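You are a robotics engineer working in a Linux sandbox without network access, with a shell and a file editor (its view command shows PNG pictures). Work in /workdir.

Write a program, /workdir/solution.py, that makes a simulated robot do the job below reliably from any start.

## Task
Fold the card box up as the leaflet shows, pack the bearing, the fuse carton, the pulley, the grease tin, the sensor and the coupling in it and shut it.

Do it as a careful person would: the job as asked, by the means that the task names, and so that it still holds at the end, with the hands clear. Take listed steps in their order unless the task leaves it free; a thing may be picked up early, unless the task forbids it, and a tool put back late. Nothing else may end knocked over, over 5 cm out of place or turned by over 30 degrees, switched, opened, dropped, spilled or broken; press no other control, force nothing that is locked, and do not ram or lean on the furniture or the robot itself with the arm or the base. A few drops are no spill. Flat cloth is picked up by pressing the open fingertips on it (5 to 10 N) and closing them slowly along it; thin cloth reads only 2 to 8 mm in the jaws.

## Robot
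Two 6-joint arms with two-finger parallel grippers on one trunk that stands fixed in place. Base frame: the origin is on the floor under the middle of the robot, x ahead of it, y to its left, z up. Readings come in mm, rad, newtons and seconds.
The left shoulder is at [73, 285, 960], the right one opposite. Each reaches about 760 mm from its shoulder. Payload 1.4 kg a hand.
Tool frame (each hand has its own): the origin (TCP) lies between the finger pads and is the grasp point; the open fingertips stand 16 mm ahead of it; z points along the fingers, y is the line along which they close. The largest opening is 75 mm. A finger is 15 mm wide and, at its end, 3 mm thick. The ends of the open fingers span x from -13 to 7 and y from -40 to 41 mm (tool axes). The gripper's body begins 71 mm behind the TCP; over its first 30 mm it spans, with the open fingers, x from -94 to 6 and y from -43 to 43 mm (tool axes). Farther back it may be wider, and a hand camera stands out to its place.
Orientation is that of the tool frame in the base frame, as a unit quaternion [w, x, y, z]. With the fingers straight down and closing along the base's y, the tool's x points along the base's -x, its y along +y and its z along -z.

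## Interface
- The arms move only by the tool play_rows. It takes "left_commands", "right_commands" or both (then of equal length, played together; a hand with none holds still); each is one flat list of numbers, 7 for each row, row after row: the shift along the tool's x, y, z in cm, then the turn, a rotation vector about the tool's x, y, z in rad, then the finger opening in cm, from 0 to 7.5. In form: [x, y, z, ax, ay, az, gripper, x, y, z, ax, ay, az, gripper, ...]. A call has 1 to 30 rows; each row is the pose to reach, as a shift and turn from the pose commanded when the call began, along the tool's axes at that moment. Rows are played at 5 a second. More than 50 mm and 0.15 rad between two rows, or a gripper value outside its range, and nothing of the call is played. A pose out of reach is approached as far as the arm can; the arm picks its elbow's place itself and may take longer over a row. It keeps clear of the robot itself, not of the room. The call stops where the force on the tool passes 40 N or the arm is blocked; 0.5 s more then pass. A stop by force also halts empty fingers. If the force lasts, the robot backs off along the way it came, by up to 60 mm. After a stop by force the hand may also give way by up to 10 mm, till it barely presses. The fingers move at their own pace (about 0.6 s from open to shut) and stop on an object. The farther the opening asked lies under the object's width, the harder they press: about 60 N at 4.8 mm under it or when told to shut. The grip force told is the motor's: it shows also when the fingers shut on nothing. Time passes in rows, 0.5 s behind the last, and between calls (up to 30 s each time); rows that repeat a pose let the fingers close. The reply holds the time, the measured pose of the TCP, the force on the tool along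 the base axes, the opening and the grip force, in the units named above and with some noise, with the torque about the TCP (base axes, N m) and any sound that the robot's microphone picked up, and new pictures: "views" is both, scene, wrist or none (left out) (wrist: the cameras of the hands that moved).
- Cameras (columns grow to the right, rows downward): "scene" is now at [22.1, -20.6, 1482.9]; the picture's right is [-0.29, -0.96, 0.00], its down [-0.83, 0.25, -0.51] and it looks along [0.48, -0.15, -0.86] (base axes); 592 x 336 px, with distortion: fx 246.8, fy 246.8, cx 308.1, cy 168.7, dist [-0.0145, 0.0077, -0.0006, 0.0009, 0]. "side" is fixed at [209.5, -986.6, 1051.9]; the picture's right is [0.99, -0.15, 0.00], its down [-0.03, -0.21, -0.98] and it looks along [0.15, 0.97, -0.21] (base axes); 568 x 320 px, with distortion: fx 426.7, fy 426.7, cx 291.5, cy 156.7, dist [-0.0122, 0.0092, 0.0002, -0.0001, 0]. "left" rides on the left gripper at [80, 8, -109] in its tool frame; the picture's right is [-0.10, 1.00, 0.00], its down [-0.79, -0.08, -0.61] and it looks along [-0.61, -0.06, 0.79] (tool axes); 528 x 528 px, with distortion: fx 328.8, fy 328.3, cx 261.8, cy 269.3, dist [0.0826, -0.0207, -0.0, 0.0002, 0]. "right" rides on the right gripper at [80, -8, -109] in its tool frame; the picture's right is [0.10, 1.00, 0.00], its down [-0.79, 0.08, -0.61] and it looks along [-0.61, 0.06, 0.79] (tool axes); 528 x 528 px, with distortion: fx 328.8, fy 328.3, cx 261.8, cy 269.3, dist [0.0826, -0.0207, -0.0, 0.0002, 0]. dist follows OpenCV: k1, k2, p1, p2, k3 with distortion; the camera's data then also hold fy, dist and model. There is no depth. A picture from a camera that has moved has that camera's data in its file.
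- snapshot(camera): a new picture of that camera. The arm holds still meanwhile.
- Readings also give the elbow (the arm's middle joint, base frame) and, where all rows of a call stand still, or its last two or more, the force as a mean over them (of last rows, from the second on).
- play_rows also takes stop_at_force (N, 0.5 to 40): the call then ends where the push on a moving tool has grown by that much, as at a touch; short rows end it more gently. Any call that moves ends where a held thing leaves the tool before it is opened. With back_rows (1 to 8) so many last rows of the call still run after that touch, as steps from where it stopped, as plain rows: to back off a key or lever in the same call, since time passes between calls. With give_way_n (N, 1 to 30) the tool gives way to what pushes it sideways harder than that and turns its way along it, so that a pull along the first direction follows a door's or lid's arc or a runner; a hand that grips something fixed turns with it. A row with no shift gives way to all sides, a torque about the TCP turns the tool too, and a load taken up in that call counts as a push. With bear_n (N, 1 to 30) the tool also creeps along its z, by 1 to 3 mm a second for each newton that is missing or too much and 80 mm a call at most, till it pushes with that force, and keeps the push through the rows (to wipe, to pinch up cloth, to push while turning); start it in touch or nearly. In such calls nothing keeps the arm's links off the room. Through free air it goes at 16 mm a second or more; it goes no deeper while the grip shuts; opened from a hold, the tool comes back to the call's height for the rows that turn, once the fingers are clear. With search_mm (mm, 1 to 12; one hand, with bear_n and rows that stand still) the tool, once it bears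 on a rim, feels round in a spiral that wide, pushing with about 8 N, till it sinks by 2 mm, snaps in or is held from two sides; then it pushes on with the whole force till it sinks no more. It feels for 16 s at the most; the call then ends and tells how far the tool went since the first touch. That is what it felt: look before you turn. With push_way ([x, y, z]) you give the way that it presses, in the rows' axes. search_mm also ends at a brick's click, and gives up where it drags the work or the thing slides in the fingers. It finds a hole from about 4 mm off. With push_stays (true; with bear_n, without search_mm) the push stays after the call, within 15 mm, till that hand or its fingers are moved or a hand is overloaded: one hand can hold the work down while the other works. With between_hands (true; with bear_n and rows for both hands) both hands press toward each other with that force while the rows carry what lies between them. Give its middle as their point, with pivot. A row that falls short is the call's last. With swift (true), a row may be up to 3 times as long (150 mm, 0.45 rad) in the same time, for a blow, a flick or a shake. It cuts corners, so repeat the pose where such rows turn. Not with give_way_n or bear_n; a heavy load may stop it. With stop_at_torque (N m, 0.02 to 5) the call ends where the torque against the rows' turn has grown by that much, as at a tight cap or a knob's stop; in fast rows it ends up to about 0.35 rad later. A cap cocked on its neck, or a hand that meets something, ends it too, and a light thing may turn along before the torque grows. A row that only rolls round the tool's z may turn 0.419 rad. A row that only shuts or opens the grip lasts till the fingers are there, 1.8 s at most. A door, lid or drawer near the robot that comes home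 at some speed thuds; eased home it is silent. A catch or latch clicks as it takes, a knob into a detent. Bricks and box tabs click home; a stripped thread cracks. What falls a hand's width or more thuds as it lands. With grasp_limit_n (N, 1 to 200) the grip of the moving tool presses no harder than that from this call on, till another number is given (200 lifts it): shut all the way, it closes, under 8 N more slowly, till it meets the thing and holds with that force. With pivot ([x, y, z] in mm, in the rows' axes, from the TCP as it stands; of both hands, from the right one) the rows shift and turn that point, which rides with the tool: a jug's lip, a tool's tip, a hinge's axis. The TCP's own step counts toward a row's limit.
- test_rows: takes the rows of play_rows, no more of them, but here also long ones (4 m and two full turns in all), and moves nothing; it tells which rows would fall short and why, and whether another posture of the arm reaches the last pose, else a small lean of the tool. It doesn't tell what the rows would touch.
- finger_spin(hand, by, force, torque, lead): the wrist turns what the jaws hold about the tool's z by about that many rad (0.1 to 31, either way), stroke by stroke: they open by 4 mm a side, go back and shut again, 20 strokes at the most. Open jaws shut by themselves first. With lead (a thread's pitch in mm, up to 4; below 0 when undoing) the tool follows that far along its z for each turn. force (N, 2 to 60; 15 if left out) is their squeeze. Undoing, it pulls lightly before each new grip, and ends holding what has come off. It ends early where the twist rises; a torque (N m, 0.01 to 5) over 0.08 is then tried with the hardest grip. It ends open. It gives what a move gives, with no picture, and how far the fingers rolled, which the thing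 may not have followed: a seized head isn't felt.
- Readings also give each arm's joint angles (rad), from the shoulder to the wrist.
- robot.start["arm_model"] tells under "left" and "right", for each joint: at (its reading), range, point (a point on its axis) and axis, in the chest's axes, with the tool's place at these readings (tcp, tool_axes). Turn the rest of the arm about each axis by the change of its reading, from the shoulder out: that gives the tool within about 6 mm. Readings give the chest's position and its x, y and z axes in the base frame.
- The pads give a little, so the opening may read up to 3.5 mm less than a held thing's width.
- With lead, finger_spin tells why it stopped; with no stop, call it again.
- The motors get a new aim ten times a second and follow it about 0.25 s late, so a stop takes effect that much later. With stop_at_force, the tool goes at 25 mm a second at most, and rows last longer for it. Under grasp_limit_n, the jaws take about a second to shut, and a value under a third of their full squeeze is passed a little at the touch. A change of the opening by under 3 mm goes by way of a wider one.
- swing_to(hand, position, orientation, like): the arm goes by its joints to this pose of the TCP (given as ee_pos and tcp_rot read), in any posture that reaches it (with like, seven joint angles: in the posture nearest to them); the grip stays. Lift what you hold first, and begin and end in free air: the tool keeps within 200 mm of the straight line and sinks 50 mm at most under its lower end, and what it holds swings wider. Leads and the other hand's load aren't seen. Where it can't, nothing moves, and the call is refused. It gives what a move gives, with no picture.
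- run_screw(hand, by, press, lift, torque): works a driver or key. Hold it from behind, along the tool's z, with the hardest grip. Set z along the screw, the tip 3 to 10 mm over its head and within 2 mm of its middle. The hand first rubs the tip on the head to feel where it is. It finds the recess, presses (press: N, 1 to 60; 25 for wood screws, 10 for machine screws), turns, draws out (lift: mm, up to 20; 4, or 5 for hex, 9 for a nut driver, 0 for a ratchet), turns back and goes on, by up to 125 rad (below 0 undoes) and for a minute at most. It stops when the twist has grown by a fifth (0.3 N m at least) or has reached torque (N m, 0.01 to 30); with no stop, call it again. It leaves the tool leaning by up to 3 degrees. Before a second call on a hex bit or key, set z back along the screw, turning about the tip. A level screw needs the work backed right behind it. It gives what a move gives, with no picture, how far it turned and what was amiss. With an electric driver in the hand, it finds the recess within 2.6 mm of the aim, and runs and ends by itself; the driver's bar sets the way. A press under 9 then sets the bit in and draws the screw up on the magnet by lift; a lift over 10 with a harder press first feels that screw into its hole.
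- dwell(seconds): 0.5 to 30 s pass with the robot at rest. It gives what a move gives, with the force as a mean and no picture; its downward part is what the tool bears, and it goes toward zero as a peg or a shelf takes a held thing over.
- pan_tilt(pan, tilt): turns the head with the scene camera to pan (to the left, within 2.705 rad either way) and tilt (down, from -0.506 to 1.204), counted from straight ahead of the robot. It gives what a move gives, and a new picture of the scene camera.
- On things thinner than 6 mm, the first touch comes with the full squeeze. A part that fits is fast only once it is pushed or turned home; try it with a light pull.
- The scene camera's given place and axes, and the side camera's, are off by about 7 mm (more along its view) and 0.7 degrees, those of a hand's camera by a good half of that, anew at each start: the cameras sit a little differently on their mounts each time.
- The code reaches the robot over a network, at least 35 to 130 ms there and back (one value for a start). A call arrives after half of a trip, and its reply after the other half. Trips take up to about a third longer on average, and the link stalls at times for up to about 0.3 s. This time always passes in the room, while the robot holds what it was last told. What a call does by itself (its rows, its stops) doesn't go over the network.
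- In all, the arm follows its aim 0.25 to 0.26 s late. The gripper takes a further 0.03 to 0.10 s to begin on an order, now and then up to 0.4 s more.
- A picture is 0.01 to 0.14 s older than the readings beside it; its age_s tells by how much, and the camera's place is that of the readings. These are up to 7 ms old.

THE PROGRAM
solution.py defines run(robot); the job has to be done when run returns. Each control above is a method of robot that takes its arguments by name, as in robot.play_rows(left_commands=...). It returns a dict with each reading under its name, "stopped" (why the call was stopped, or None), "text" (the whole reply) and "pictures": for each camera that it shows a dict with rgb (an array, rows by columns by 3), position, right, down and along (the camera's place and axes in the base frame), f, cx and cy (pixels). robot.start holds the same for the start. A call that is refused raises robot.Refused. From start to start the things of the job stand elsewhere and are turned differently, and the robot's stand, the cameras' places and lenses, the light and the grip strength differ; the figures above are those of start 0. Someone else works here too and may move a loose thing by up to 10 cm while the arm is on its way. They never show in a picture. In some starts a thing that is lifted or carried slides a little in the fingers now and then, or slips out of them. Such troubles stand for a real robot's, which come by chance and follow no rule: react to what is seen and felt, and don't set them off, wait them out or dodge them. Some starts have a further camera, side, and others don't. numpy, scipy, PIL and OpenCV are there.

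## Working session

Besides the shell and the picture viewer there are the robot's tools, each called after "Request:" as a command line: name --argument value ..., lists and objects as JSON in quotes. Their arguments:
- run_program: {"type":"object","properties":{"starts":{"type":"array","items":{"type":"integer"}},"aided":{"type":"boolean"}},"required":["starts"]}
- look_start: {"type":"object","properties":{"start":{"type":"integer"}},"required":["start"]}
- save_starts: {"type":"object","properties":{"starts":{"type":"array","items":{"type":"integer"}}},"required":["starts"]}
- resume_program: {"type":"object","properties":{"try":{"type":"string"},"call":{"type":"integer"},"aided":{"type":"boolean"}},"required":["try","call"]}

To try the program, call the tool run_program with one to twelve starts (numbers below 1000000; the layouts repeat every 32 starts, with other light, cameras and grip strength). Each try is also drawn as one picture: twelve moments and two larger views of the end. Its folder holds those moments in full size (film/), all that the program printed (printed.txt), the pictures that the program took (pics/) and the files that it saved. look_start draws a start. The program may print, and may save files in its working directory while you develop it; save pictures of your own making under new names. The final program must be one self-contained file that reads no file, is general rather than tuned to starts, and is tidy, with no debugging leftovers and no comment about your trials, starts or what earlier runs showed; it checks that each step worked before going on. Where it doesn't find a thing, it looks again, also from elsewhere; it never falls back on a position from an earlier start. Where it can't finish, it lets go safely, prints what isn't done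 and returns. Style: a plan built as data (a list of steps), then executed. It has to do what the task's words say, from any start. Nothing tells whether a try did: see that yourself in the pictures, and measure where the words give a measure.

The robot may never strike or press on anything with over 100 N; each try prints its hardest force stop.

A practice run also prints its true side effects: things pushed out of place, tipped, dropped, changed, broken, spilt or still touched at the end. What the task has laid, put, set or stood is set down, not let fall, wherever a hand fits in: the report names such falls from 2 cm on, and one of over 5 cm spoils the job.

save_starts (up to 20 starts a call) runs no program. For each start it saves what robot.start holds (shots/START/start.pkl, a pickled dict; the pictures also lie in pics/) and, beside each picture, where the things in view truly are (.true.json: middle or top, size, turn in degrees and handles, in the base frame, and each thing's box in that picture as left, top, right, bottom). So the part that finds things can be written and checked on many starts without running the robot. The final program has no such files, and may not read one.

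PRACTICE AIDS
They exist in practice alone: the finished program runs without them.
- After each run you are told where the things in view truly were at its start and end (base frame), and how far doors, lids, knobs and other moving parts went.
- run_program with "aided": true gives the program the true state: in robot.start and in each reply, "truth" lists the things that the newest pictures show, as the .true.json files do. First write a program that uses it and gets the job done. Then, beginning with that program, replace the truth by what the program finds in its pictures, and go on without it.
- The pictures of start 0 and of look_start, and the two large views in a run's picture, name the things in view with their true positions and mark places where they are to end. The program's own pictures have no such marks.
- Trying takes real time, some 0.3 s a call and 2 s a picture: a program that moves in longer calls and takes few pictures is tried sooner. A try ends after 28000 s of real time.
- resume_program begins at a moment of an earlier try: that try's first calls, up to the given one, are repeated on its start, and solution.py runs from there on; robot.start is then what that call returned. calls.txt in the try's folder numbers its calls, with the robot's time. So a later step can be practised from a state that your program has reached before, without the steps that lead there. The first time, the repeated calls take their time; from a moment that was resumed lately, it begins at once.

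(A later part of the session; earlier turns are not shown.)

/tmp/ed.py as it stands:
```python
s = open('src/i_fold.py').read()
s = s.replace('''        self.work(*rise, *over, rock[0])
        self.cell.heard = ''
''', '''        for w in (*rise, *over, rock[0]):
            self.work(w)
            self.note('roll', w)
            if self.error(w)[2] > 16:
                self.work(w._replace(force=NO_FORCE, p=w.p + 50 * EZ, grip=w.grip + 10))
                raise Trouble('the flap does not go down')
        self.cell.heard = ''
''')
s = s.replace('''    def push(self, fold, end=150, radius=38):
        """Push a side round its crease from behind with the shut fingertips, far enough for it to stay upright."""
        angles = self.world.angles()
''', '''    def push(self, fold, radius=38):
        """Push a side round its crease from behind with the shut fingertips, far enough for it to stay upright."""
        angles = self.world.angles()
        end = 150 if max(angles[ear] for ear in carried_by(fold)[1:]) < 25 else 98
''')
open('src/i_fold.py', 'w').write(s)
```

```bash
cd /workdir && cat src/e_things.py src/j_pack.py
```

```text
# ---------------------------------------------------------------------------------------------
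# The parts, their tray and the leaflet. A part is found by matching a drawing of it: layers of
# length, width, lower and upper height and colour, which are round where length and width agree.
# ---------------------------------------------------------------------------------------------
STEEL, RED, YELLOW, BLACK = (.8, .8, .8), (.95, .4, .27), (1.05, .85, .14), (.22, .22, .23)
GREEN, ORANGE, BLUE = (.27, .75, .36), (1.2, .62, .25), (.16, .36, .72)
Part = namedtuple('Part', 'length width height slot layers')
PARTS = {
    'bearing': Part(42, 42, 16, (-52, 37), [(42, 42, 0, 16, STEEL), (33, 33, 16, 16, RED), (24.5, 24.5, 16, 16, STEEL)]),
    'fuse carton': Part(52, 34, 18, (-48, -22), [(52, 34, 0, 18, YELLOW)]),
    'pulley': Part(38, 38, 20, (0, 42), [(38, 38, 0, 13, BLACK), (22, 22, 13, 20, BLACK)]),
    'grease tin': Part(44, 44, 19, (52, 36), [(43, 43, 0, 13, STEEL), (44, 44, 13, 19, GREEN), (20, 20, 19, 19, (.65, .95, .7))]),
    'sensor': Part(52, 28, 18, (48, -24), [(46, 28, 0, 18, ORANGE)]),
    'coupling': Part(30, 30, 22, (0, -20), [(30, 30, 0, 9, BLUE), (29, 29, 9, 13, (.45, .15, .2)), (30, 30, 13, 22, BLUE)]),
}
TRAY_SIZE, TRAY_FLOOR, TRAY_RIM = vec(210, 270), 4., 12.
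LEAFLET_SLOPE = 62.
FOREIGN = .36   # a patch whose tint is this far from any of a part's belongs to something else
Sighting = namedtuple('Sighting', 'score foot yaw')


def rim(length, width):
    """The outline of a disc or a rectangle about the origin, anticlockwise."""
    if length == width:
        return length / 2 * vec(cos(np.arange(0, 360, 15)), sin(np.arange(0, 360, 15)), 0)
    return np.array([[1, 1, 0], [-1, 1, 0], [-1, -1, 0], [1, -1, 0]]) * vec(length, width, 0) / 2


def paint(canvas, points, pitch, colour):
    """Fill the hull of some points, given about the middle of a canvas."""
    hull = cv2.convexHull(np.float32(points[:, 1::-1] / pitch + (len(canvas) - 1) / 2))
    return cv2.fillConvexPoly(canvas, np.int32(hull * 16), colour, shift=4)


def correlate(image, template):
    return cv2.matchTemplate(np.float32(image), np.float32(template), cv2.TM_CCORR)


def tints(rgb, darkness):
    """Colours without their brightness, and with a weight for darkness."""
    red, green, blue = np.moveaxis(rgb, -1, 0)
    grey = (red + green + blue) / 3
    return vec((red - blue) / (grey + .15), .7 * (2 * green - red - blue) / (grey + .15), darkness * np.clip(2.2 - 4 * grey, 0, 1))


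def find_part(world, pic, name, near, reach):
    """The best match for a part within reach of a place, on the level of that place."""
    part, pitch, eye = PARTS[name], 1.2 if pic.camera in HANDS else 2.5, world.camera(pic)[1] - near
    n, darkness = int(44 / pitch), .6 * (name == 'pulley')
    steps = np.arange(-int(reach / pitch) - n, int(reach / pitch) + n + 1) * pitch
    uv = world.ground(pic, near[0] + steps, near[1] + steps, near[2] - TABLE + part.height)
    rgb, shown = sample(np.float32(pic.rgb), uv), sample(np.float32(1 - pic.hidden), uv) > .99
    if shown.sum() < 50:
        return Sighting(0., near, 0.)
    ground = np.median(rgb[shown], 0)
    own = unit(np.array([tints(np.array(colour), .6) - tints(ground, .6) for *_, colour in part.layers if colour != STEEL]))
    stray = tints(rgb, .6) - tints(ground, .6)
    foreign = dot(stray, stray) - np.square(np.maximum(stray @ own.T, 0)).max(-1) > FOREIGN ** 2
    shown &= cv2.dilate(cv2.morphologyEx(np.uint8(foreign), cv2.MORPH_OPEN, np.ones((int(9 / pitch),) * 2)), np.ones((3, 3))) == 0
    seen, best = (tints(rgb, darkness) - tints(ground, darkness)) * col(shown), Sighting(0., near, 0.)
    for yaw in [0.] if part.length == part.width else np.arange(0, 180, 4.):
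        drawing, mask = np.float32(ground + np.zeros((6 * n + 3, 6 * n + 3, 3))), np.zeros((2 * n + 1, 2 * n + 1), np.uint8)
        for length, width, low, high, colour in part.layers:
            rays = np.vstack([rim(length, width) @ rz(yaw).T + z * EZ for z in (low, high)]) - eye
            points = eye + rays * (part.height - eye[2]) / rays[:, 2:]
            paint(drawing, points, pitch / 3, colour)
            paint(mask, points, pitch, 1)
        drawing = cv2.GaussianBlur(drawing, (0, 0), 3.3 * np.linalg.norm(eye) / pic.K[0, 0] / pitch)[1::3, 1::3]
        mask = cv2.dilate(mask, cv2.getStructuringElement(cv2.MORPH_ELLIPSE, (2 * int(6 / pitch) + 1,) * 2))
        drawing = (tints(drawing, darkness) - tints(ground, darkness)) * col(mask)
        _, score, _, at = cv2.minMaxLoc((2 * correlate(seen, drawing) - correlate(dot(seen, seen), mask)) / np.square(drawing).sum())
        if score > best.score:
            best = Sighting(score, near + vec(steps[at[1] + n], steps[at[0] + n], 0), yaw)
    return best


def find_tray(world, pic, near):
    """The tray, by the step from its grey-blue to the lighter table."""
    steps, best = np.arange(-330, 331, 5.), Sighting(-np.inf, near, 0.)
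    uv = world.ground(pic, near[0] + steps, near[1] + steps, TRAY_RIM / 2)
    rgb, shown = sample(np.float32(pic.rgb), uv) + .01, sample(np.float32(1 - pic.hidden), uv)
    blue = np.clip(12 * np.log(rgb[..., 2] / rgb[..., 0]), -.5, 1) + np.clip(4 * (np.median(rgb[shown > .5]) - rgb.mean(2)), 0, .7)
    for yaw in np.arange(0, 180, 2.):
        inner, tray, outer = (paint(np.zeros((81, 81), np.float32), rim(*TRAY_SIZE + 2 * grown) @ rz(yaw).T, 5, 1) for grown in (-22, -2, 16))
        _, score, _, at = cv2.minMaxLoc(correlate((blue - .6) * shown, 2 * tray - inner - outer) / (tray - inner).sum())
        if score > best.score:
            best = Sighting(score, vec(near[0] + steps[at[1] + 40], near[1] + steps[at[0] + 40], TABLE), yaw)
    return best


def find_leaflet(world, pic, last):
    """The standing leaflet, by the pattern of its brown drawings; near where it was last seen, if anywhere."""
    drawings = [(x, y, 34, 22) for x in (-150, -50, 50, 150) for y in (148, 228)] + [(x, 53, 40, 34) for x in (-100, 100)] * 3
    x, y = np.transpose([(x + k * a * w, y + k * b * h) for k in (.6, 1.5) for x, y, w, h in drawings for a, b in ((1, 0), (-1, 0), (0, 1), (0, -1))])
    spots, weights = vec(x, y * cos(LEAFLET_SLOPE) - 93, y * sin(LEAFLET_SLOPE)), np.repeat([1, -1], len(x) // 2) / (len(x) / 2)
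    (R, eye), best = world.camera(pic), last or Sighting(0., vec(650, 0, TABLE), -90.)
    for spans in ((100, 100, 20) if last else (280, 880, 40), (20, 20, 5)):
        x, y, yaw = grid(*(middle + np.arange(-span, span + 1, min(span / 4, step)) for middle, span, step in zip((*best.foot[:2], best.yaw), spans, (20, 20, 10))))
        points = spots @ inv(rz(yaw)) + vec(x, y, TABLE)[:, None]
        scores = sample(np.float32(pic.card * (1 - pic.hidden)), pic.pixels((points - eye) @ R)) @ weights
        i = scores.argmax()
        best = Sighting(scores[i], vec(x[i], y[i], TABLE), yaw[i])
    return best


def leaflet_block(seen):
    """Planes round the leaflet and its foot."""
    face = rz(seen.yaw) @ vec(0, -sin(LEAFLET_SLOPE), cos(LEAFLET_SLOPE))
    return np.vstack([prism(seen.foot + rim(420, 193) @ rz(seen.yaw).T, 16, TABLE + 285, seen.yaw), [*face, face @ seen.foot + 105]])


def prism(points, grown, top, yaw=0.):
    """Planes round the hull of some points on the table, and one above them."""
    around = yaw + np.arange(0, 360, 15)
    normals = vec(cos(around), sin(around), 0)
    return np.vstack([np.c_[normals, (points @ normals.T).max(0) + grown], [0, 0, 1, top]])


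def prism_gap(balls, planes):
    return ((planes[:, :3] @ inv(balls[..., :3]) - planes[:, 3:]).max(-2) - balls[..., 3]).min(-1)


def part_balls(name):
    """A part as spheres, about the middle of its foot."""
    length, width, height, *_ = PARTS[name]
    if length == width:
        around = np.arange(0, 360, 45)
        return vec(*(length - height) / 2 * np.array([cos(around), sin(around)]), height / 2, height / 2)
    x, y = grid(np.linspace(-1, 1, 4) * (length - height * .8) / 2, np.linspace(-1, 1, 3) * (width - height * .8) / 2)
    return vec(x, y, height / 2, height / 2)


# ---------------------------------------------------------------------------------------------
# Packing
# ---------------------------------------------------------------------------------------------
GRASP_HEIGHT = 5.   # of the fingertips over what the part stands on
Grasp = namedtuple('Grasp', 'hand side tilt')


def raised(way, height, grip, pace=14.):
    return way._replace(p=way.p + height * EZ, grip=grip, pace=pace)


class Packer:
    def __init__(self, cell, lookout, folder):
        self.cell, self.world, self.lookout, self.folder = cell, cell.world, lookout, folder
        self.drawn = np.zeros(3)    # how far the tray has been drawn from its place

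    def others(self, name):
        """Spheres of all the other parts, in the base frame."""
        return np.vstack([NOTHING, *(placed(part_balls(other), seen.foot, rz(seen.yaw)) for other, seen in self.cell.parts().items() if other != name)])

    def best(self, name, grasp, feet, yaws, cost, play):
        """The roomiest of many poses of a part (base frame) for a grasp with some play in the fingers: its price and waypoint."""
        cell, arm, others = self.cell, self.cell.arms[grasp.hand], self.others(name)
        R = rz(yaws + grasp.side) @ DOWN @ ry(grasp.tilt)
        tip = feet + (GRASP_HEIGHT + 5 * abs(sin(grasp.tilt))) * EZ + R[..., 2] * [7, 7, 0]
        way = Way(*cell.to_box(tip, R), min(PARTS[name][grasp.side % 180 == 0] + play, 75), pace=14)
        q, _, strain = cell.solve(grasp.hand, [way, raised(way, 30, 0), raised(way, 65, 0)])
        good = np.flatnonzero(np.isfinite(strain))
        good = good[np.argsort(cost[good] + strain[good])[:150]]
        if not len(good):
            return np.inf, None
        balls, part = arm.body(q[:, good], way.grip), placed(part_balls(name), feet[good], rz(yaws[good]))
        room = np.min([gap(balls[0], others), gap(part, others) + 4, cell.room(balls, 2 * len(FINGER)).min(0), cell.card_room(balls, {}, ['base']).min(0)], 0)
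        total = np.where(room > -1, cost[good] + strain[good] + np.square(np.maximum(10 - room, 0) / 6), np.inf)
        return total.min(), pick(way, good[total.argmin()])

    def slots(self, name, anywhere=False):
        """Poses for a part in the box (base frame), and what each costs."""
        part = PARTS[name]
        x, y = (range(-60, 61, 10), range(-40, 51, 10)) if anywhere else (part.slot[0] + vec(0, -4, 4), part.slot[1] + vec(0, -5, 5))
        x, y, yaw = grid(x, y, range(0, 360, 15 if part.length == part.width else 90 if anywhere else 10))
        half = np.abs(rim(part.length, part.width) @ inv(rz(yaw))).max(1)
        fits = (abs(x) + half[:, 0] < 82) & (y + half[:, 1] < 68) & (y - half[:, 1] > -55)
        cost = np.hypot(x - part.slot[0], y - part.slot[1]) / 20 + 2 * abs(sin(yaw)) * (part.length != part.width)
        return self.cell.to_base(vec(x, y, CARD)[fits], rz(0))[0], yaw[fits] + self.world.pose[2], cost[fits]

    def distance(self, hand, feet):
        return np.linalg.norm((feet - self.world.kin[hand].foot)[..., :2], axis=-1)

    def spare_places(self, name, hand):
        """Poses for a part on the tray or the table, within easy reach of a hand."""
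        x, y, yaw = grid(range(320, 521, 25), range(-420, 150, 25), range(0, 360, 30))
        feet, tray = np.array([self.lookout.set_down(foot) for foot in vec(x, y, 0)]), self.cell.blocks['tray']
        balls = placed(part_balls(name), feet, rz(yaw))
        inside = -np.max(balls[..., :3] @ tray[:-1, :3].T - tray[:-1, 3], (1, 2))
        free = ((inside > 30) | (prism_gap(balls, tray) > 20)) & (gap(balls, self.others(name)) > 22) & (self.card_gap(balls) > 45)
        return feet[free], yaw[free], np.maximum(self.distance(hand, feet[free]) - 440, 0) / 80 + (inside[free] < 0) / 2

    def card_gap(self, balls):
        Rb, tb = self.world.box()
        return card_gap(placed(balls, -tb @ Rb, Rb.T), self.world.angles())

    def plan(self, name, seen, places):
        """The best grasp to take a part from where it lies to one of some poses: price, grasp and the two waypoints."""
        disc = PARTS[name].length == PARTS[name].width
        turns, best = seen.yaw + np.arange(0, 360, 10 if disc else 360), (np.inf,)
        for tilt, hand, side in product((0, -10, 10, -20, 20, -28, -35, -42), HANDS[::-1], (0,) if disc else (0, 180, 90, 270)):
            grasp, price = Grasp(hand, side, tilt), abs(tilt) / 30 + (side % 180) / 120
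            if price + .2 < best[0]:
                first, take = self.best(name, grasp, seen.foot + 0 * col(turns), turns, 0 * turns, 30)
                if price + first < best[0]:
                    second, put = self.best(name, grasp, *places, 7)
                    best = min(best, (price + first + second, grasp, take, put), key=lambda plan: plan[0])
        return best

    def effort(self, hand):
        """How hard it is for a hand to fill the empty slots, where the box lies."""
        far = sum(self.distance(hand, seen.foot) > 600 for seen in self.cell.lying.values())
        return 1 + .5 * far + max(min(self.best(name, Grasp(hand, 0, tilt), *self.slots(name), 7)[0] + abs(tilt) / 30 for tilt in (0, -20))
                                  for name in PARTS if name not in self.cell.packed)

    def pack(self, name):
        """Take a part to its slot; one that lies too far off for that is first set down nearer."""
        cell = self.cell
        if name not in cell.lying:
            self.lookout.search(name)
        _, hand = self.folder.station(lambda: min((self.effort(hand), hand) for hand in HANDS), 3.2)
        seen = cell.lying.pop(name)
        others = [partial(self.spare_places, name, hand), partial(self.slots, name, True)][::1 if self.distance(hand, seen.foot) > 500 else -1]
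        for _ in range(3):
            plans = (self.plan(name, seen, places()) for places in (partial(self.slots, name), *others))
            _, grasp, take, put = next((plan for plan in plans if plan[0] < 4), (0, None, None, None))
            if not grasp:
                cell.lying[name] = seen
                return self.draw_tray()
            cell.park(OTHER[grasp.hand])
            cell.reach(grasp.hand, raised(take, 50, take.grip))
            planned, seen = seen, self.lookout.sight(grasp.hand, name, seen)
            if np.linalg.norm(seen.foot - planned.foot) < 8 and abs(sin(seen.yaw - planned.yaw)) < .2:
                twist = rz((seen.yaw - planned.yaw + 90) % 180 - 90)
                take = take._replace(p=take.p + (seen.foot - planned.foot) @ self.world.box()[0], R=twist @ take.R)
                return self.transfer(name, grasp.hand, take, put)
        raise Moved(f'the {name} does not lie still')

    def draw_tray(self):
        """Slide the tray so that its farthest parts come within reach."""
        cell, tray = self.cell, self.lookout.tray
        shifts = vec(*grid(range(-130, 1, 10), range(-90, 91, 15)), 0)
        feet = np.array([seen.foot for seen in cell.lying.values()]) + shifts[:, None]
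        cost = np.linalg.norm(shifts, axis=1) + 3 * np.maximum(np.min([self.distance(hand, feet) for hand in HANDS], 0).max(1) - 570, 0)
        corners = tray.foot + rim(*TRAY_SIZE) @ rz(tray.yaw).T + TRAY_RIM / 2 * EZ
        outline = np.vstack(np.linspace(corners, np.roll(corners, 1, 0), 14))
        for share in (.3, .6, 1):
            cost[self.card_gap(placed(np.c_[outline, 0 * outline[:, 0]], share * shifts, np.eye(3))) < 15] = np.inf
        if np.linalg.norm(shifts[cost.argmin()]) < 15 or np.isinf(cost.min()):
            raise Trouble('no hand can take it')
        cell.blocks.setdefault("tray's place", cell.blocks['tray'])
        self.slide_tray(shifts[cost.argmin()])

    def put_tray_back(self):
        self.slide_tray(-self.drawn)

    def slide_tray(self, shift):
        """Pinch the middle of one of the tray's rims and slide the tray over the table."""
        cell, tray, (Rb, _) = self.cell, self.lookout.tray, self.world.box()
        edge, flip, tilt = grid(range(4), (1, -1), (0, -15, 15, -28, 28))
        out = rz(tray.yaw + 90 * edge) @ EX
        p = tray.foot + out * col(TRAY_SIZE[edge.astype(int) % 2] / 2 - 2) + col(TRAY_FLOOR + 5 * abs(sin(tilt))) * EZ
        pinch = Way(*cell.to_box(p, aim(-EZ, col(flip) * np.cross(EZ, out)) @ ry(tilt)), 0., -2 * EZ, pace=8)
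        slid = pinch._replace(p=pinch.p + shift @ Rb)
        options = []
        for hand in HANDS:
            q, _, strain = cell.solve(hand, [raised(way, height, 36.) for way in (pinch, slid) for height in (0, 50)])
            balls = cell.arms[hand].body(q, 36.)
            free = np.minimum(cell.room(balls, 2 * len(FINGER)), cell.card_room(balls)).min(0) > 6
            price = np.where(free, strain + abs(tilt) / 30 - 2 * abs(out @ unit(shift)), np.inf)
            options.append((price.min(), hand, price.argmin()))
        price, hand, i = min(options)
        if np.isinf(price):
            raise NoWay('no hand can slide the tray')
        pinch, slid, arm = pick(pinch, i), pick(slid, i), cell.arms[hand]
        cell.park(OTHER[hand])
        cell.reach(hand, raised(pinch, 50, 36.))
        cell.settle(hand)
        cell.move({hand: [raised(pinch, 10, 36.)._replace(force=NO_FORCE), raised(pinch, 0, 36., 3), *[pinch] * 3]})
        before, held = arm.pose[0], arm.width > 1
        self.note('rim', hand, pinch)
        if held:
            pull = slid._replace(force=slid.force + 3 * unit(shift) @ Rb)
            cell.move({hand: [pinch._replace(force=pull.force), pull]})
            cell.move({hand: [pull._replace(p=pull.p + (shift - arm.pose[0] + before) @ Rb * [1, 1, 0])]})
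            self.note('tray', hand, slid)
        moved, here = (arm.pose[0] - before) * [held, held, 0], Way(*cell.at(hand), 0.)
        self.drawn = self.drawn + moved
        self.lookout.tray = tray._replace(foot=tray.foot + moved)
        cell.lying.update({name: seen._replace(foot=seen.foot + moved) for name, seen in cell.lying.items()})
        cell.move({hand: [here, *[raised(here, 2, 30.)] * 2, raised(here, 55, 30.)]})

    def transfer(self, name, hand, take, put):
        cell, arm = self.cell, self.cell.arms[hand]

        def check(moment):
            if arm.width < 12:
                raise Trouble(f'the {name} {moment}')

        cell.move({hand: [raised(take, 50, take.grip), raised(take, 14, take.grip)]})
        cell.settle(hand)
        cell.move({hand: [raised(take, 0, take.grip, 5)]})
        cell.move({hand: [raised(take, 0, 0.)] * 5}, grasp_limit_n=30)
        self.note('took', hand, take)
        check('was missed')
        cell.load = hand
        cell.move({hand: [raised(take, 8, 0., 5), raised(take, 40, 0.)]})
        check('slipped out as it was lifted')
        cell.travel(hand, cell.joints(hand, raised(put, 65, 0.)), 0., part_balls(name))
        check('slipped out on the way')
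        into_box = (abs(put.p[:2]) < 90).all()
        if into_box:
            self.lookout.glance(hand)
        cell.move({hand: [raised(put, 65, 0.), raised(put, 14, 0.)]})
        cell.settle(hand)
        cell.move({hand: [raised(put, -4, 0., 4)] * 2})
        self.note('put', hand, put)
        cell.load = None
        opened = max(put.grip, arm.width + 8)
        cell.move({hand: [*[raised(put, -2, opened)] * 2, raised(put, 25, opened, 8), raised(put, 65, opened), raised(put, 90, 75.)]}, grasp_limit_n=200)
        foot = cell.to_base(put.p - put.R[:, 2] * [7, 7, 0], put.R)[0]
        self.lookout.record(name, self.lookout.sight(hand, name, Sighting(0, self.lookout.set_down(foot), 0)))

    def note(self, *what):
        pass
```

```bash
cd /workdir && cat dev/x_dev.py dev/fake.py dev/redo.py dev/lg.sh dev/ed.py
```

```text
import pickle, os, sys, time, glob
from PIL import Image
np.set_printoptions(precision=1, suppress=True, linewidth=200)
TRUTH = {'side_r': 'right side', 'side_l': 'left side', 'ear_fr': 'right front ear', 'ear_fl': 'left front ear', 'ear_br': 'right back ear', 'ear_bl': 'left back ear', 'front': 'front wall', 'top': 'wall top', 'inner': 'inner wall', 'back': 'back wall', 'lid': 'lid', 'wing_r': 'right lid wing', 'wing_l': 'left lid wing', 'tuck': 'lid flap'}
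SHORT = {'card box ' + v: k for k, v in TRUTH.items()}
LOG = []
def log(*a):
    with open('log.txt', 'a') as f: f.write(' '.join(map(str, a)) + '\n')
def ints(v): return '[' + ' '.join(str(int(round(a))) for a in v) + ']'


class Dev(Cell):
    calls = 0; time = 0; truth = []; known = {}; box = None

    def call(self, name, **kw):
        r = super().call(name, **kw); self.calls += 1
        if r.get('stopped'):
            for h, a in self.arms.items():
                (p0, R0), (p1, R1) = a.kin.forward(a.q), a.kin.forward(a.told)
                log('   lag', h, ints(p1 - p0), round(np.linalg.norm(p1 - p0)), round(np.linalg.norm(rotvec(R0.T @ R1)), 2), ints((a.told - a.q) * 1000), ints(a.force), len(kw.get(h + '_commands', [])) // 7)
        extra = [l for l in r['text'].split('\n') if not l.startswith(('time_s', 'left_', 'right_', 'chest', 'head pan', 'taken', 'stops so')) and 'joints allow' not in l]
        if extra: log('   !!', self.calls, str(extra)[:200])
        self.truth = r.get('truth', [])
        self.known = {**self.known, **{SHORT[t['name']]: t['now'] for t in self.truth if t['name'] in SHORT}}
        for t in self.truth:
            if t['name'] == 'card box': self.box = [*t['centre'], t['yaw'], t['tilt']]
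        if 'time_s' in r: self.time = r['time_s']
        return r

    def settle(self, hand):
        a = self.arms[hand]; e = a.q - a.goal; d = lambda: a.kin.forward(a.q)[0] - a.kin.forward(a.goal)[0]; d0 = d()
        super().settle(hand); log('   settle', hand, ints(e * 1000), ints(a.lead * 1000), d0, d())

    def told(self, folds=None):
        now = {SHORT[t['name']]: t['now'] for t in self.truth if t['name'] in SHORT}
        return ' '.join(f'{k}:{v:.0f}' for k, v in now.items() if abs(v) > 1.5 and k not in self.world.locked and (not folds or k in folds)) + (f' box {ints(self.box)}' if self.box else '')


class DevLookout(Lookout):
    def picture(self, camera):
        pic = super().picture(camera); c = self.cell; d = c.reply['pictures'][camera]
        if not os.environ.get('DRY'):
            pickle.dump(dict(camera=camera, data={k: v for k, v in d.items() if k != 'rgb'}, jpg=cv2.imencode('.png', d['rgb'])[1], slack=pic.slack, truth=c.truth, x=self.world.x.copy(), P=np.float32(self.world.P), locked=self.world.locked,
                q={h: a.q.copy() for h, a in c.arms.items()}, width={h: a.width for h, a in c.arms.items()}, kin={h: self.world.kin[h].__dict__ for h in HANDS}), open(f'p{c.calls:03d}_{camera}.pkl', 'wb'))
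        return pic

    def glance(self, hand):
        p = self.world.pose
        try: super().glance(hand)
        finally: log('   glance', self.cell.calls, hand, self.world.pose - p)

    def survey(self, folds=()):
        c = self.cell; c.known = {}; super().survey(folds); A = self.world.angles()
        log(f'SURVEY {c.calls} t {c.time:.0f} cpu {time.process_time():.0f}', ints(self.world.pose), c.box and self.world.pose - np.array(c.box)[[0, 1, 3]], ' '.join(f'{k}:{v:.0f}' + (f'({c.known[k]:.0f})' if k in c.known else '') for k, v in A.items() if k not in self.world.locked and (abs(v) > 3 or abs(c.known.get(k, 0)) > 3)), 'lying', len(c.lying), 'packed', len(c.packed))
        if not os.environ.get('DRY'):
            keep = dict(calls=c.calls, world={k: v for k, v in self.world.__dict__.items() if k != 'kin'}, kin={h: self.world.kin[h].__dict__ for h in HANDS}, blocks=c.blocks, tray=tuple(self.tray),
                        lying={k: tuple(v) for k, v in c.lying.items()}, packed={k: tuple(v) for k, v in c.packed.items()}, arms={h: {k: v for k, v in a.__dict__.items() if k not in ('world', 'kin')} for h, a in c.arms.items()})
            pickle.dump(keep, open(f'state_{c.calls}.pkl', 'wb'))


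def felt(c, hand):
    a = c.arms[hand]; J = a.kin.levers(a.q)
    return c.world.box()[0].T @ np.linalg.lstsq(J / STIFFNESS[:, None] / FRICTION[:, None], (a.told - a.q - a.lead - a.trim) / FRICTION, rcond=None)[0]


class DevFolder(Folder):
    def note(self, what, way):
        c = self.cell; log(f'  {c.calls} {what} at', ints(c.at(self.hand)[0]), 'err', ints(self.error(way)), 'felt', ints(felt(c, self.hand)), f'w {c.arms[self.hand].width:.1f}', *(('hold', ints(c.at(self.holder)[0] - self.holding.p)) if self.holder else ()), c.told())

    def engage(self, hand, choice, hold, first):
        w = pick(first, choice)
        log(f'> {self.cell.calls} {hand} p', ints(w.p), 'z', ints(w.R[:, 2] * 100), 'x', ints(w.R[:, 0] * 100), *(('hold', ints(hold.p), ints(hold.R[:, 2] * 100), ints(hold.R[:, 0] * 100), round(hold.force[2])) if hold else ()))
        super().engage(hand, choice, hold, first)

    def station(self, judge, fair=2.6):
        def spy():
            v = judge(); tried.append(f'{ints(self.world.pose)}{v[0]:.1f}'); return v
        tried = []; t = time.process_time()
        try: return super().station(spy, fair)
        finally: log('  station', *tried[:12], len(tried), f'{time.process_time() - t:.1f}s')


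class DevPacker(Packer):
    def note(self, what, hand, way):
        c = self.cell; log(f'  {c.calls} {what} {hand} at', ints(c.at(hand)[0]), 'err', ints(c.at(hand)[0] - way.p), 'z', ints(way.R[:, 2] * 100), f'w {c.arms[hand].width:.1f}')


def make(robot, path=None):
    if not path: c = Dev(robot)
    else:
        d = pickle.load(open(path, 'rb')); c = Dev.__new__(Dev); c.robot = robot; c.reply = robot.start; c.heard = ''; c.load = None; kin = {}
        for h in HANDS: kin[h] = Kinematics.__new__(Kinematics); kin[h].__dict__.update(d['kin'][h])
        c.world = World(kin); c.world.__dict__.update(d['world']); c.calls = d['calls']; c.arms = {}; c.blocks = d['blocks']
        c.lying, c.packed = ({k: Sighting(*v) for k, v in d[n].items()} for n in ('lying', 'packed'))
        for h in HANDS:
            a = c.arms[h] = Arm.__new__(Arm); a.__dict__.update(d['arms'][h]); a.world = c.world; a.kin = kin[h]
            if robot.start['time_s'] > 0:
                q = a.q.copy(); a.read(robot.start)
                if np.abs(q - a.q).max() > .004: print('REPLAY DIFFERS', h, (a.q - q) * 1000); a.relax()
    l = DevLookout(c); f = DevFolder(c, l); p = DevPacker(c, l, f)
    if path: l.tray = Sighting(*d['tray'])
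    def noted(step):
        def action(): log('==', step.what); step.action()
        return step._replace(action=action)
    return c, l, f, p, [noted(s) for s in build_plan(c, l, f, p)]


def job(robot, path=None, upto=None, start=None):
    c, l, f, p, plan = make(robot, path)
    global print
    say = print
    def print(*a): log('##', *a)
    if upto: plan = plan[:[s.what for s in plan].index(upto) + 1]
    if start: plan = plan[[s.what for s in plan].index(start):]
    try:
        if not path:
            l.get_bearings(); l.calibrate(); log('calibrated', c.calls, c.time, {k: ints(v.foot) for k, v in c.lying.items()}, l.tray); l.survey()
        execute(plan, c, l, f); say('DONE', c.calls, c.time)
    except Trouble as e:
        say('FAILED', e, c.calls, c.time); log('FAILED', e)
    finally:
        print = say


def stepwise(f):
    c = f.cell
    def work(*ways):
        for w in ways:
            Folder.work(f, w); a = c.arms[f.hand]; P, R = c.at(f.hand); y = R[:, 1] * np.sign(R[1, 1] + 1e-9) * a.width / 2
            f.note(f'tips {ints((P - y)[1:])}{ints((P + y)[1:])} lag {a.lag(a.q, a.told - a.q):.0f} want {ints(w.folds.values())}', w)
    f.work = work
"""Dry run on a robot that follows its commands; the looks are replaced by the truth of a layout."""
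import sys, os, re, pickle, runpy, json, glob, numpy as np, time
os.environ['DRY'] = '1'; S = sys.argv[1]; os.makedirs(f'/tmp/dry{S}', exist_ok=True); os.chdir(f'/tmp/dry{S}'); open('log.txt', 'w')
exec(compile(open('/workdir/solution.py').read(), 'solution.py', 'exec'))
st = pickle.load(open(f'/workdir/shots/{S}/start.pkl', 'rb'))
T = {t['name']: t for f in glob.glob(f'/workdir/shots/{S}/pics/*.true.json') for t in json.load(open(f))['things']}
class Fake:
    start = st; t = 0
    def reply(self):
        c = Fake.cell; r = dict(time_s=round(self.t, 1), text='time_s', stopped=None, pictures=st['pictures'], truth=[])
        for h, a in c.arms.items():
            q = np.zeros(7); q[a.kin.JOINTS] = a.goal
            r.update({h + '_joint angles': q, h + '_ee_pos': a.kin.forward(a.goal)[0], h + '_grip_width': max(a.grip, 30 * Fake.part, 2), h + '_wrist_force': np.zeros(3), h + '_grasp_force': 0})
        return r
    part = 0
    def play_rows(self, **kw):
        Fake.part = {30: 1, 200: 0}.get(kw.get('grasp_limit_n'), Fake.part)
        rows = [np.reshape(v, (-1, 7)) for k, v in kw.items() if k.endswith('commands')]; self.t += .2 * len(rows[0]) + .65; return self.reply()
    def dwell(self, seconds): self.t += seconds; return self.reply()
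    def __getattr__(self, n): return lambda **kw: self.reply()
call = Dev.call
def spy(self, n, **kw): Fake.cell = self; self.heard = 'click'; return call(self, n, **kw)
Dev.call = spy
def bearings(self):
    c = self.cell; c.park(*HANDS); b = T['card box']; self.world.pose = (*b['centre'][:2], b['yaw'])
    c.lying = {n: Sighting(1, vec(*T[n]['centre'][:2], 744), T[n]['yaw']) for n in PARTS if n in T}
    G = {n: vec(a, b, 0) for n, (a, b) in zip(PARTS, [(-45, -80), (45, -80), (-45, 0), (45, 0), (-45, 80), (45, 80)])}
    if len(c.lying) < 2: raise Trouble('layout unknown')
    P = np.array([s.foot for s in c.lying.values()]); Q = np.array([G[n] for n in c.lying])
    yaw = min(np.arange(0, 360, 1.), key=lambda a: np.var(P - Q @ rz(a).T, 0).sum()); mid = (P - Q @ rz(yaw).T).mean(0)
    c.lying = {n: c.lying.get(n, Sighting(1, mid + rz(yaw) @ G[n], yaw)) for n in PARTS}
    self.tray = Sighting(1, vec(*mid[:2], TABLE), yaw); c.blocks['tray'] = prism(self.tray.foot + rim(*TRAY_SIZE) @ rz(yaw).T, 2, 752, yaw)
    L = json.load(open('/workdir/dev/leaflets.json')).get(S, [645, 556, -70])
    c.blocks['leaflet'] = prism(vec(*L[:2], 0) + rim(424, 150) @ rz(L[2]).T, 20, 1015)
Lookout.get_bearings = bearings
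World.fit = lambda self, pic: (100, 1.); World.scan = World.fit_fingers = lambda *a: None; World.misfits = lambda *a: []
Lookout.picture = lambda self, camera: self.cell.call('snapshot', camera=camera) and None; DevLookout.picture = Lookout.picture
Lookout.take_stock = lambda self, s: self.cell.blocks.update(tray=prism(self.tray.foot + rim(*TRAY_SIZE) @ rz(self.tray.yaw).T, 2, 752, self.tray.yaw)); Lookout.count = lambda self: setattr(self, "counted", 6); Lookout.sight = lambda self, hand, name, last: last
if len(sys.argv) > 2:
    def run(robot):
        c, l, f, p, plan = make(robot); l.get_bearings(); c.world.assume(**ROLLED, ear_br=80, ear_bl=80, back=27, lid=9, wing_r=95, wing_l=95, tuck=68); c.world.locked = list(ROLLED)
        c.world.pose = 420, int(sys.argv[2]), 12
        global print
        say = print
        def print(*a): log('##', *a)
        try: execute(plan[[s.what for s in plan].index('pack the bearing'):], c, l, f); say('DONE', c.time)
        except Trouble as e: say('FAILED', e)
        print = say
t = time.time(); run(Fake()); print('cpu', time.time() - t)
"""offline: replay one step from a state with a robot that follows its commands. usage: exec, then redo(state, step)"""
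import os; os.environ['DRY']='1'
exec(open('/workdir/dev/lib.py').read())
os.makedirs('/tmp/redo',exist_ok=True)
def log(*a): VERB and print(*a)
VERB=False
class Fake:
    start=dict(time_s=0); t=0; hook=None
    def reply(self):
        r=dict(time_s=self.t,text='time_s',stopped=None,truth=[])
        for h,a in self.cell.arms.items():
            q=np.zeros(7); q[a.kin.JOINTS]=a.goal
            r.update({h+'_joint angles':q,h+'_ee_pos':a.kin.forward(a.goal)[0],h+'_grip_width':max(a.grip,2),h+'_wrist_force':np.zeros(3)})
        return r
    def __getattr__(self,n): return lambda **kw: self.reply()
def setup(state):
    r=Fake(); c,l,f,p,plan=make(r,'/workdir/runs/'+state); r.cell=c; l.glance=lambda hand: c.call('snapshot'); return c,l,f,p,plan
def redo(state,what,before=None):
    c,l,f,p,plan=setup(state); s=[s for s in plan if s.what==what][0]; f.homes=s.homes
    if before: before(c,l,f,p)
    try: s.action(); f.let_go()
    except Trouble as e: print('##',e)
    return c,l,f,p
#!/bin/bash
# compact log of a run: dev/lg.sh run_prefix [from pattern] [to pattern]
cd /workdir; for d in $(ls -d runs/${1:-$(ls runs | tail -1 | cut -c1-3)}*); do echo "--- $d"; awk -v a="${2:-.}" -v b="${3:-NEVERMATCH}" '$0~a{p=1} p&&$0~b{exit} p' $d/log.txt | grep -v "settle\|glance\|station\| table at\|^calibrated" | python3 -c "
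import sys,re
for l in sys.stdin:
    l=l.rstrip()
    l=re.sub(r'(side_[rl]|ear_..):(8[1-9]|9[0-3])(\((8[1-9]|9[0-3])\))?(?![\d(])','',l)
    l=re.sub(r'front:(89|90|91) |top:8[1-4] |inner:9[5-8] ','',l) if 'roll' not in l and 'rock' not in l else l
    l=re.sub(r' 74[12] ',' ',l); l=re.sub(r'the commanded pose is now the measured one|\(the readings are from after the stop\)|lying 6 packed 0| cpu \d+','',l)
    l=re.sub(r'(hold \[[^]]*\]) \[[^]]*\] \[[^]]*\]',r'\1',l)
    if l.startswith('  ') and '${BOX:-0}'=='0': l=re.sub(r' box \[.*','',l)
    print(re.sub(' +',' ',l)[:${W:-150}])
"; tail -3 $d/printed.txt | cut -c1-200; done; date
def edit(p, *pairs):
    p='/workdir/'+p; s=open(p).read()
    for a,b in pairs:
        assert s.count(a)==1, (p, a, s.count(a))
        s=s.replace(a,b)
    open(p,'w').write(s)
def between(p,a,b,new):
    p='/workdir/'+p; s=open(p).read(); i=s.index(a); j=s.index(b,i); open(p,'w').write(s[:i]+new+s[j:])
```

```bash
cd /workdir && for s in 32 41 58; do BOX=0 W=170 dev/lg.sh 075_start$s "shut the lid" | head -34; done
```

```text
--- runs/075_start32
== shut the lid
> 629 left p [-20 209 180] z [21 0 -98] x [-98 0 -21] hold [74 -72 56] -15
 636 over at [-20 -48 103] err [0 -3 -2] felt [0 0 0] w 74.8 hold [-1 3 -1] tuck:68 lid:57 wing_r:95
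 637 guide at [-21 -54 87] err [-1 -3 -4] felt [-1 0 1] w 74.9 hold [-1 3 -1] tuck:68 wing_r:95 lid:66
 638 guide at [-21 -42 88] err [-1 -1 -5] felt [-1 1 1] w 53.4 hold [-2 2 -2] tuck:77 lid:72 wing_r:95
 639 guide at [-21 -36 88] err [-1 -1 -5] felt [-1 3 1] w 42.4 hold [-1 2 -1] tuck:96 lid:72 wing_r:95
 640 guide at [-21 -40 78] err [-1 0 -1] felt [0 2 0] w 42.5 hold [-1 1 -2] tuck:96 lid:77 wing_r:94
 641 guide at [-21 -43 67] err [-1 0 -2] felt [0 2 -1] w 42.4 hold [-2 1 -2] tuck:94 lid:82 wing_r:94
 643 down at [-24 -55 64] err [-4 6 -4] felt [0 -1 -1] w 75.0 tuck:93 lid:83 wing_l:93
 644 down at [-26 -66 51] err [-6 6 -7] felt [0 -1 0] w 75.0 tuck:89 lid:90 wing_l:93
 645 down at [-26 -67 42] err [-6 6 -6] felt [0 -1 -3] w 75.0 tuck:86 lid:94 wing_l:93
 646 pressed at [-26 -67 42] err [-6 6 -6] felt [0 -1 -3] w 75.0 tuck:86 lid:94 wing_l:93
 647 leave at [-25 -67 45] err [-5 5 -5] felt [0 -1 2] w 75.0 tuck:85 lid:94 wing_l:93
 648 leave at [-21 -68 62] err [-1 5 -4] felt [0 -1 2] w 75.0 tuck:85 lid:94
 649 leave at [-21 -68 107] err [-1 5 -4] felt [0 -1 2] w 75.0 tuck:85 wing_r:94
SURVEY 658 t 1623 [381 89 -33] [ 3.4 3.3 -0. ] back:88(88) lid:88(94) wing_r:90(94) wing_l:90(93) tuck:75(85) lying 0 packed 6
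DONE 658 1622.9
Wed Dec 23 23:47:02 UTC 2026
--- runs/075_start41
== shut the lid
> 599 left p [-20 205 184] z [21 0 -98] x [-98 0 -21] hold [74 -72 56] -15
 608 over at [-20 -48 106] err [0 -4 1] felt [0 0 -3] w 74.7 hold [-9 -4 -5] tuck:69 lid:57 wing_r:95
 609 guide at [-20 -56 91] err [0 -4 0] felt [0 0 -1] w 74.7 hold [-9 -4 -4] tuck:69 lid:65 wing_r:95
 610 guide at [-20 -43 91] err [0 -2 -2] felt [0 2 -1] w 53.4 hold [-9 -4 -5] tuck:76 lid:71 wing_r:95
 611 guide at [-21 -30 92] err [-1 6 -1] felt [0 2 0] w 42.4 hold [-6 -29 -51] tuck:85 lid:72 wing_l:89
 612 guide at [-24 -29 79] err [-4 11 0] felt [0 1 0] w 42.4 hold [-5 -29 -51] tuck:84 lid:78 wing_l:89
 613 guide at [-24 -31 78] err [-4 13 9] felt [1 1 -5] w 42.8 hold [-5 -29 -51] tuck:84 lid:78 wing_l:89
 615 down at [-24 -55 65] err [-4 6 -3] felt [0 -1 -1] w 75.0 tuck:62 lid:81 wing_l:89
 616 down at [-24 -57 57] err [-4 15 -1] felt [0 -3 -3] w 75.0 tuck:43 lid:85 wing_l:89
 617 down at [-24 -57 53] err [-4 16 5] felt [1 -2 -8] w 75.0 tuck:30 lid:86 wing_l:89
 618 pressed at [-25 -57 52] err [-5 15 4] felt [1 -2 -8] w 75.0 tuck:23 lid:87 wing_l:89
 619 leave at [-24 -57 53] err [-4 16 2] felt [0 -3 -2] w 75.0 tuck:23 lid:87 wing_l:89
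 620 leave at [-22 -63 65] err [-2 9 -1] felt [0 -1 1] w 75.0 tuck:42 lid:83 wing_r:94
 621 leave at [-20 -66 109] err [0 7 -2] felt [0 -1 1] w 75.0 tuck:47 wing_r:94 lid:75
SURVEY 630 t 1518 [387 102 -33] [ 7.1 3.2 -0.3] ear_br:105(89) back:90 lid:87(50) wing_r:90(94) wing_l:90(89) tuck:-38(49) lying 0 packed 6
DONE 630 1517.6
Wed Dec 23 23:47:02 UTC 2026
--- runs/075_start58
== shut the lid
> 618 left p [0 -73 86] z [0 0 -100] x [-100 0 0]
 623 pinched at [-2 -74 33] err [-2 -1 1] felt [0 0 0] w 8.9 
 624 slid at [-26 -170 32] err [1 3 0] felt [0 -1 -1] w 8.9 
## shut the lid: the box had to be slid to a better place
SURVEY 633 t 1542 [403 99 -31] [ 2.6 -2.6 0.2] back:39(41) wing_r:89(94) wing_l:92(93) tuck:68(68) lying 0 packed 6
== shut the lid
> 633 left p [-20 205 185] z [21 0 -98] x [-98 0 -21] hold [74 -72 56] -15
 643 over at [-21 -46 104] err [-1 -2 -1] felt [0 -1 -2] w 75.0 hold [-1 -19 -45] tuck:67 lid:51 wing_l:93
 644 guide at [-20 -50 95] err [0 1 4] felt [0 -1 -5] w 75.0 hold [-1 -18 -46] tuck:66 lid:55 wing_l:93
 lag left [-12 -26 -22] 36 0.2 [-14 16 34 -81 -193 43] [1 -2 2] 2
 lag right [-2 -14 -35] 38 0.08 [-7 66 -22 -21 80 -3] [0 1 1] 2
 !! 645 ['stopped in row 2 (left hand): the held thing left the tool; ']
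 646 guide at [-20 -5 114] err [0 35 21] felt [1 -4 -8] w 54.7 hold [-3 -21 -48] tuck:89 lid:47 wing_l:93
 lag left [-19 -35 -32] 51 0.23 [6 42 27 -72 -227 22] [0 1 -1] 1
 lag right [-2 -16 -35] 38 0.07 [-15 51 15 -47 68 0] [-1 0 0] 1
 !! 647 ['stopped in row 1 (left hand): the held thing left the tool; ']
 lag left [-18 -34 -31] 49 0.22 [6 42 26 -70 -218 21] [0 1 0] 2
 lag right [-2 -16 -34] 38 0.07 [-15 49 17 -48 67 0] [1 1 0] 2
 !! 648 ['stopped in row 1 (left hand): the held thing left the tool; ']
 649 guide at [-21 11 121] err [-1 47 27] felt [1 -4 -8] w 44.1 hold [-3 -22 -47] lid:39 tuck:65 wing_l:93
 650 guide at [-22 14 108] err [-2 54 29] felt [0 -5 -10] w 43.3 hold [-3 -22 -47] lid:61 tuck:66 wing_l:93
 651 guide at [-21 11 100] err [-1 55 31] felt [0 -6 -8] w 44.3 hold [-4 -22 -47] lid:60 tuck:67 wing_l:92
 653 down at [-12 -27 92] err [8 35 24] felt [1 -6 -10] w 75.0 lid:59 wing_l:91 tuck:66 wing_r:94
 654 down at [-11 -28 86] err [9 45 28] felt [1 -7 -13] w 75.0 lid:58 wing_l:91 tuck:66 wing_r:94
 655 down at [-11 -28 84] err [9 45 36] felt [2 -6 -18] w 75.0 lid:58 wing_l:90 tuck:66 wing_r:94
 656 pressed at [-10 -29 78] err [10 44 29] felt [1 -6 -18] w 75.0 lid:58 wing_l:90 tuck:66 wing_r:93 ear_bl:105
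 657 leave at [-9 -30 80] err [11 43 30] felt [1 -7 -13] w 75.0 lid:56 wing_l:90 tuck:66 wing_r:93 
 658 leave at [-8 -39 86] err [12 34 21] felt [0 -6 -8] w 75.0 lid:39 wing_l:90 wing_r:93 tuck:67
 659 leave at [-20 -61 107] err [0 12 -3] felt [0 -1 2] w 75.0 lid:36 wing_r:93 wing_l:90 tuck:67
FAILED the box is not to be seen on the table
FAILED the box is not to be seen on the table 667 1619.6
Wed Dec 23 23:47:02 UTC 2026
```

```bash
cd /workdir && cat dev/lib.py dev/t10.py; W=170 dev/lg.sh 075_start39 "shut the lid" | tail -18; ls runs/075_start41/p6[12]*; ls runs/075_start58/p66*
```

```text
import os, json, glob, pickle, time, sys; os.chdir('/workdir')
for f in sorted(glob.glob('src/*.py')) + ['dev/x_dev.py']: exec(compile(open(f).read(), f, 'exec'))
def things(s):
    out = {}
    for f in glob.glob(f'shots/{s}/pics/*.true.json'):
        for t in json.load(open(f))['things']: out[t['name']] = t
    return out
def kins(d):
    kin = {}
    for h in HANDS: kin[h] = Kinematics.__new__(Kinematics); kin[h].__dict__.update(d['kin'][h])
    return kin
class FakeArm(Arm):
    slack = 0
    def __init__(self, hand, world, d):
        self.hand, self.world, self.kin = hand, world, world.kin[hand]
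        self.q = d['q'][hand]; self.width = d.get('width', {}).get(hand, 30.); self.slack = d['slack'] if hand == d['camera'] else 0
def load(path, world):
    d = pickle.load(open(path, 'rb'))
    if 'jpg' in d: d['data']['rgb'] = cv2.imdecode(d['jpg'], 1)
    pic = Picture(d['camera'], d['data'], {h: FakeArm(h, world, d) for h in HANDS}); pic.raw = d['data']['rgb']; pic.truth = d['truth'] or []
    return pic
def true_angles(truth): return {SHORT[t['name']]: t['now'] for t in truth if t['name'] in SHORT}
def true_pose(truth):
    b = [t for t in truth if t['name'] == 'card box']
    return b and [*b[0]['centre'][:2], b[0]['yaw']]
def draw(world, pic, scale=1):
    im = pic.raw.copy(); im[pic.hidden > 0] = im[pic.hidden > 0] * [1, 1, 1] // 2 + [0, 0, 50]
    im = cv2.resize(im, None, fx=scale, fy=scale, interpolation=cv2.INTER_CUBIC)
    R, eye = world.view(pic); e, gain, resp, shown = world.measure(pic, R, eye, contours(eye, world.angles()), np.linspace(-1, 1, 3))
    for uv, r, s, oc in zip(pic.pixels((e.p - eye) @ R), resp.max(1) if len(resp) else [], shown[:, 1], e.on_card):
        cv2.circle(im, tuple(np.int32(((uv + .5) * scale - .5) * 8)), 9, (90, 90, 90) if not s else (255, 0, 0) if r < .03 else (0, 255, 255) if oc else (0, 255, 0), -1, cv2.LINE_AA, 3)
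    return im
def sheet(ims, cols, path='/tmp/m.png'):
    h, w = max(i.shape[0] for i in ims), max(i.shape[1] for i in ims); W = np.zeros((h * -(-len(ims) // cols), w * cols, 3), np.uint8)
    for k, i in enumerate(ims): W[k // cols * h:k // cols * h + i.shape[0], k % cols * w:k % cols * w + i.shape[1]] = i
    Image.fromarray(W).save(path)
exec(open('/workdir/dev/lib.py').read())
import collections
rows=collections.defaultdict(list)
def world_of(f):
    d=pickle.load(open(f,'rb')); w=World(kins(d)); w.x=d['x'].copy(); w.P=np.float64(d['P']); return w,load(f,w)
files=[f'runs/075_start37/p{n}.pkl' for n in ('555_scene','557_right','559_right','561_scene','566_right')]+[f'runs/075_start52/p{n}.pkl' for n in ('521_right','531_scene','536_right')]
files+=sorted(glob.glob('runs/075_start*/p045_scene.pkl'))[:6]+['runs/075_start41/p624_scene.pkl','runs/075_start41/p626_left.pkl','runs/075_start41/p629_right.pkl','runs/075_start58/p662_scene.pkl']
for f in files:
    w,pic=world_of(f); out=[]
    for t in pic.truth:
        if t['name'] in PARTS:
            sc=[]
            for FOREIGN in (9,.36):
                s=find_part(w,pic,t['name'],vec(*t['centre'][:2],744),25); sc.append(s.score)
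            riv=max(find_part(w,pic,o,s.foot,6).score for o in PARTS if o!=t['name'])
            out.append(f"{t['name'][:4]} {sc[0]:.2f}>{sc[1]:.2f} r{riv:.2f}")
    print(f[14:-4],' | '.join(out))
== shut the lid
> 677 left p [0 210 177] z [0 0 -100] x [-100 0 0] hold [-76 -71 54] -15
 687 over at [-4 -42 96] err [-4 2 -8] felt [1 -1 4] w 75.0 hold [-4 1 -4] tuck:70 lid:59 wing_l:94
 688 guide at [-4 -49 80] err [-4 3 -10] felt [1 -1 4] w 75.0 hold [-4 0 -4] tuck:70 lid:68 wing_l:94
 689 guide at [-2 -36 78] err [-2 5 -14] felt [1 0 5] w 52.6 hold [-4 1 -5] tuck:88 lid:76 wing_l:94
 690 guide at [-1 -31 83] err [-1 4 -10] felt [1 2 3] w 42.9 hold [-5 2 -5] tuck:108 lid:75 wing_l:94
 691 guide at [-2 -35 71] err [-2 5 -8] felt [0 2 3] w 42.9 hold [-5 2 -5] tuck:107 lid:80 wing_l:93
 692 guide at [-2 -38 59] err [-2 6 -8] felt [0 1 4] w 42.9 hold [-5 2 -5] tuck:105 lid:85 wing_l:92
 694 down at [-4 -43 55] err [-4 18 -12] felt [0 -2 2] w 74.6 lid:87 tuck:91 wing_l:92
 695 down at [-4 -50 54] err [-4 22 -3] felt [0 -3 -2] w 74.4 lid:87 tuck:91 wing_l:92
 696 down at [-4 -50 54] err [-4 23 6] felt [0 -2 -7] w 74.4 lid:87 tuck:91 wing_l:92
 697 pressed at [-4 -51 53] err [-4 22 6] felt [0 -2 -7] w 74.4 lid:87 tuck:91 wing_l:92
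 698 leave at [-5 -52 54] err [-5 21 5] felt [0 -3 -1] w 74.8 lid:87 tuck:91 wing_l:92
 699 leave at [-3 -63 61] err [-3 10 -4] felt [0 -1 1] w 74.8 tuck:91 lid:87 wing_l:92
 700 leave at [0 -65 96] err [0 8 -13] felt [0 -1 3] w 74.8 tuck:91 lid:87 wing_l:92
SURVEY 709 t 1792 [420 127 20] [ 9. 3.6 -0.1] back:89(87) lid:85(87) wing_r:90 wing_l:90(92) tuck:112(91) lying 0 packed 6
DONE 709 1792.3
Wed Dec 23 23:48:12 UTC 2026
runs/075_start41/p624_scene.pkl
runs/075_start41/p626_left.pkl
runs/075_start41/p629_right.pkl
runs/075_start58/p662_scene.pkl
runs/075_start58/p664_scene.pkl
runs/075_start58/p666_scene.pkl
```

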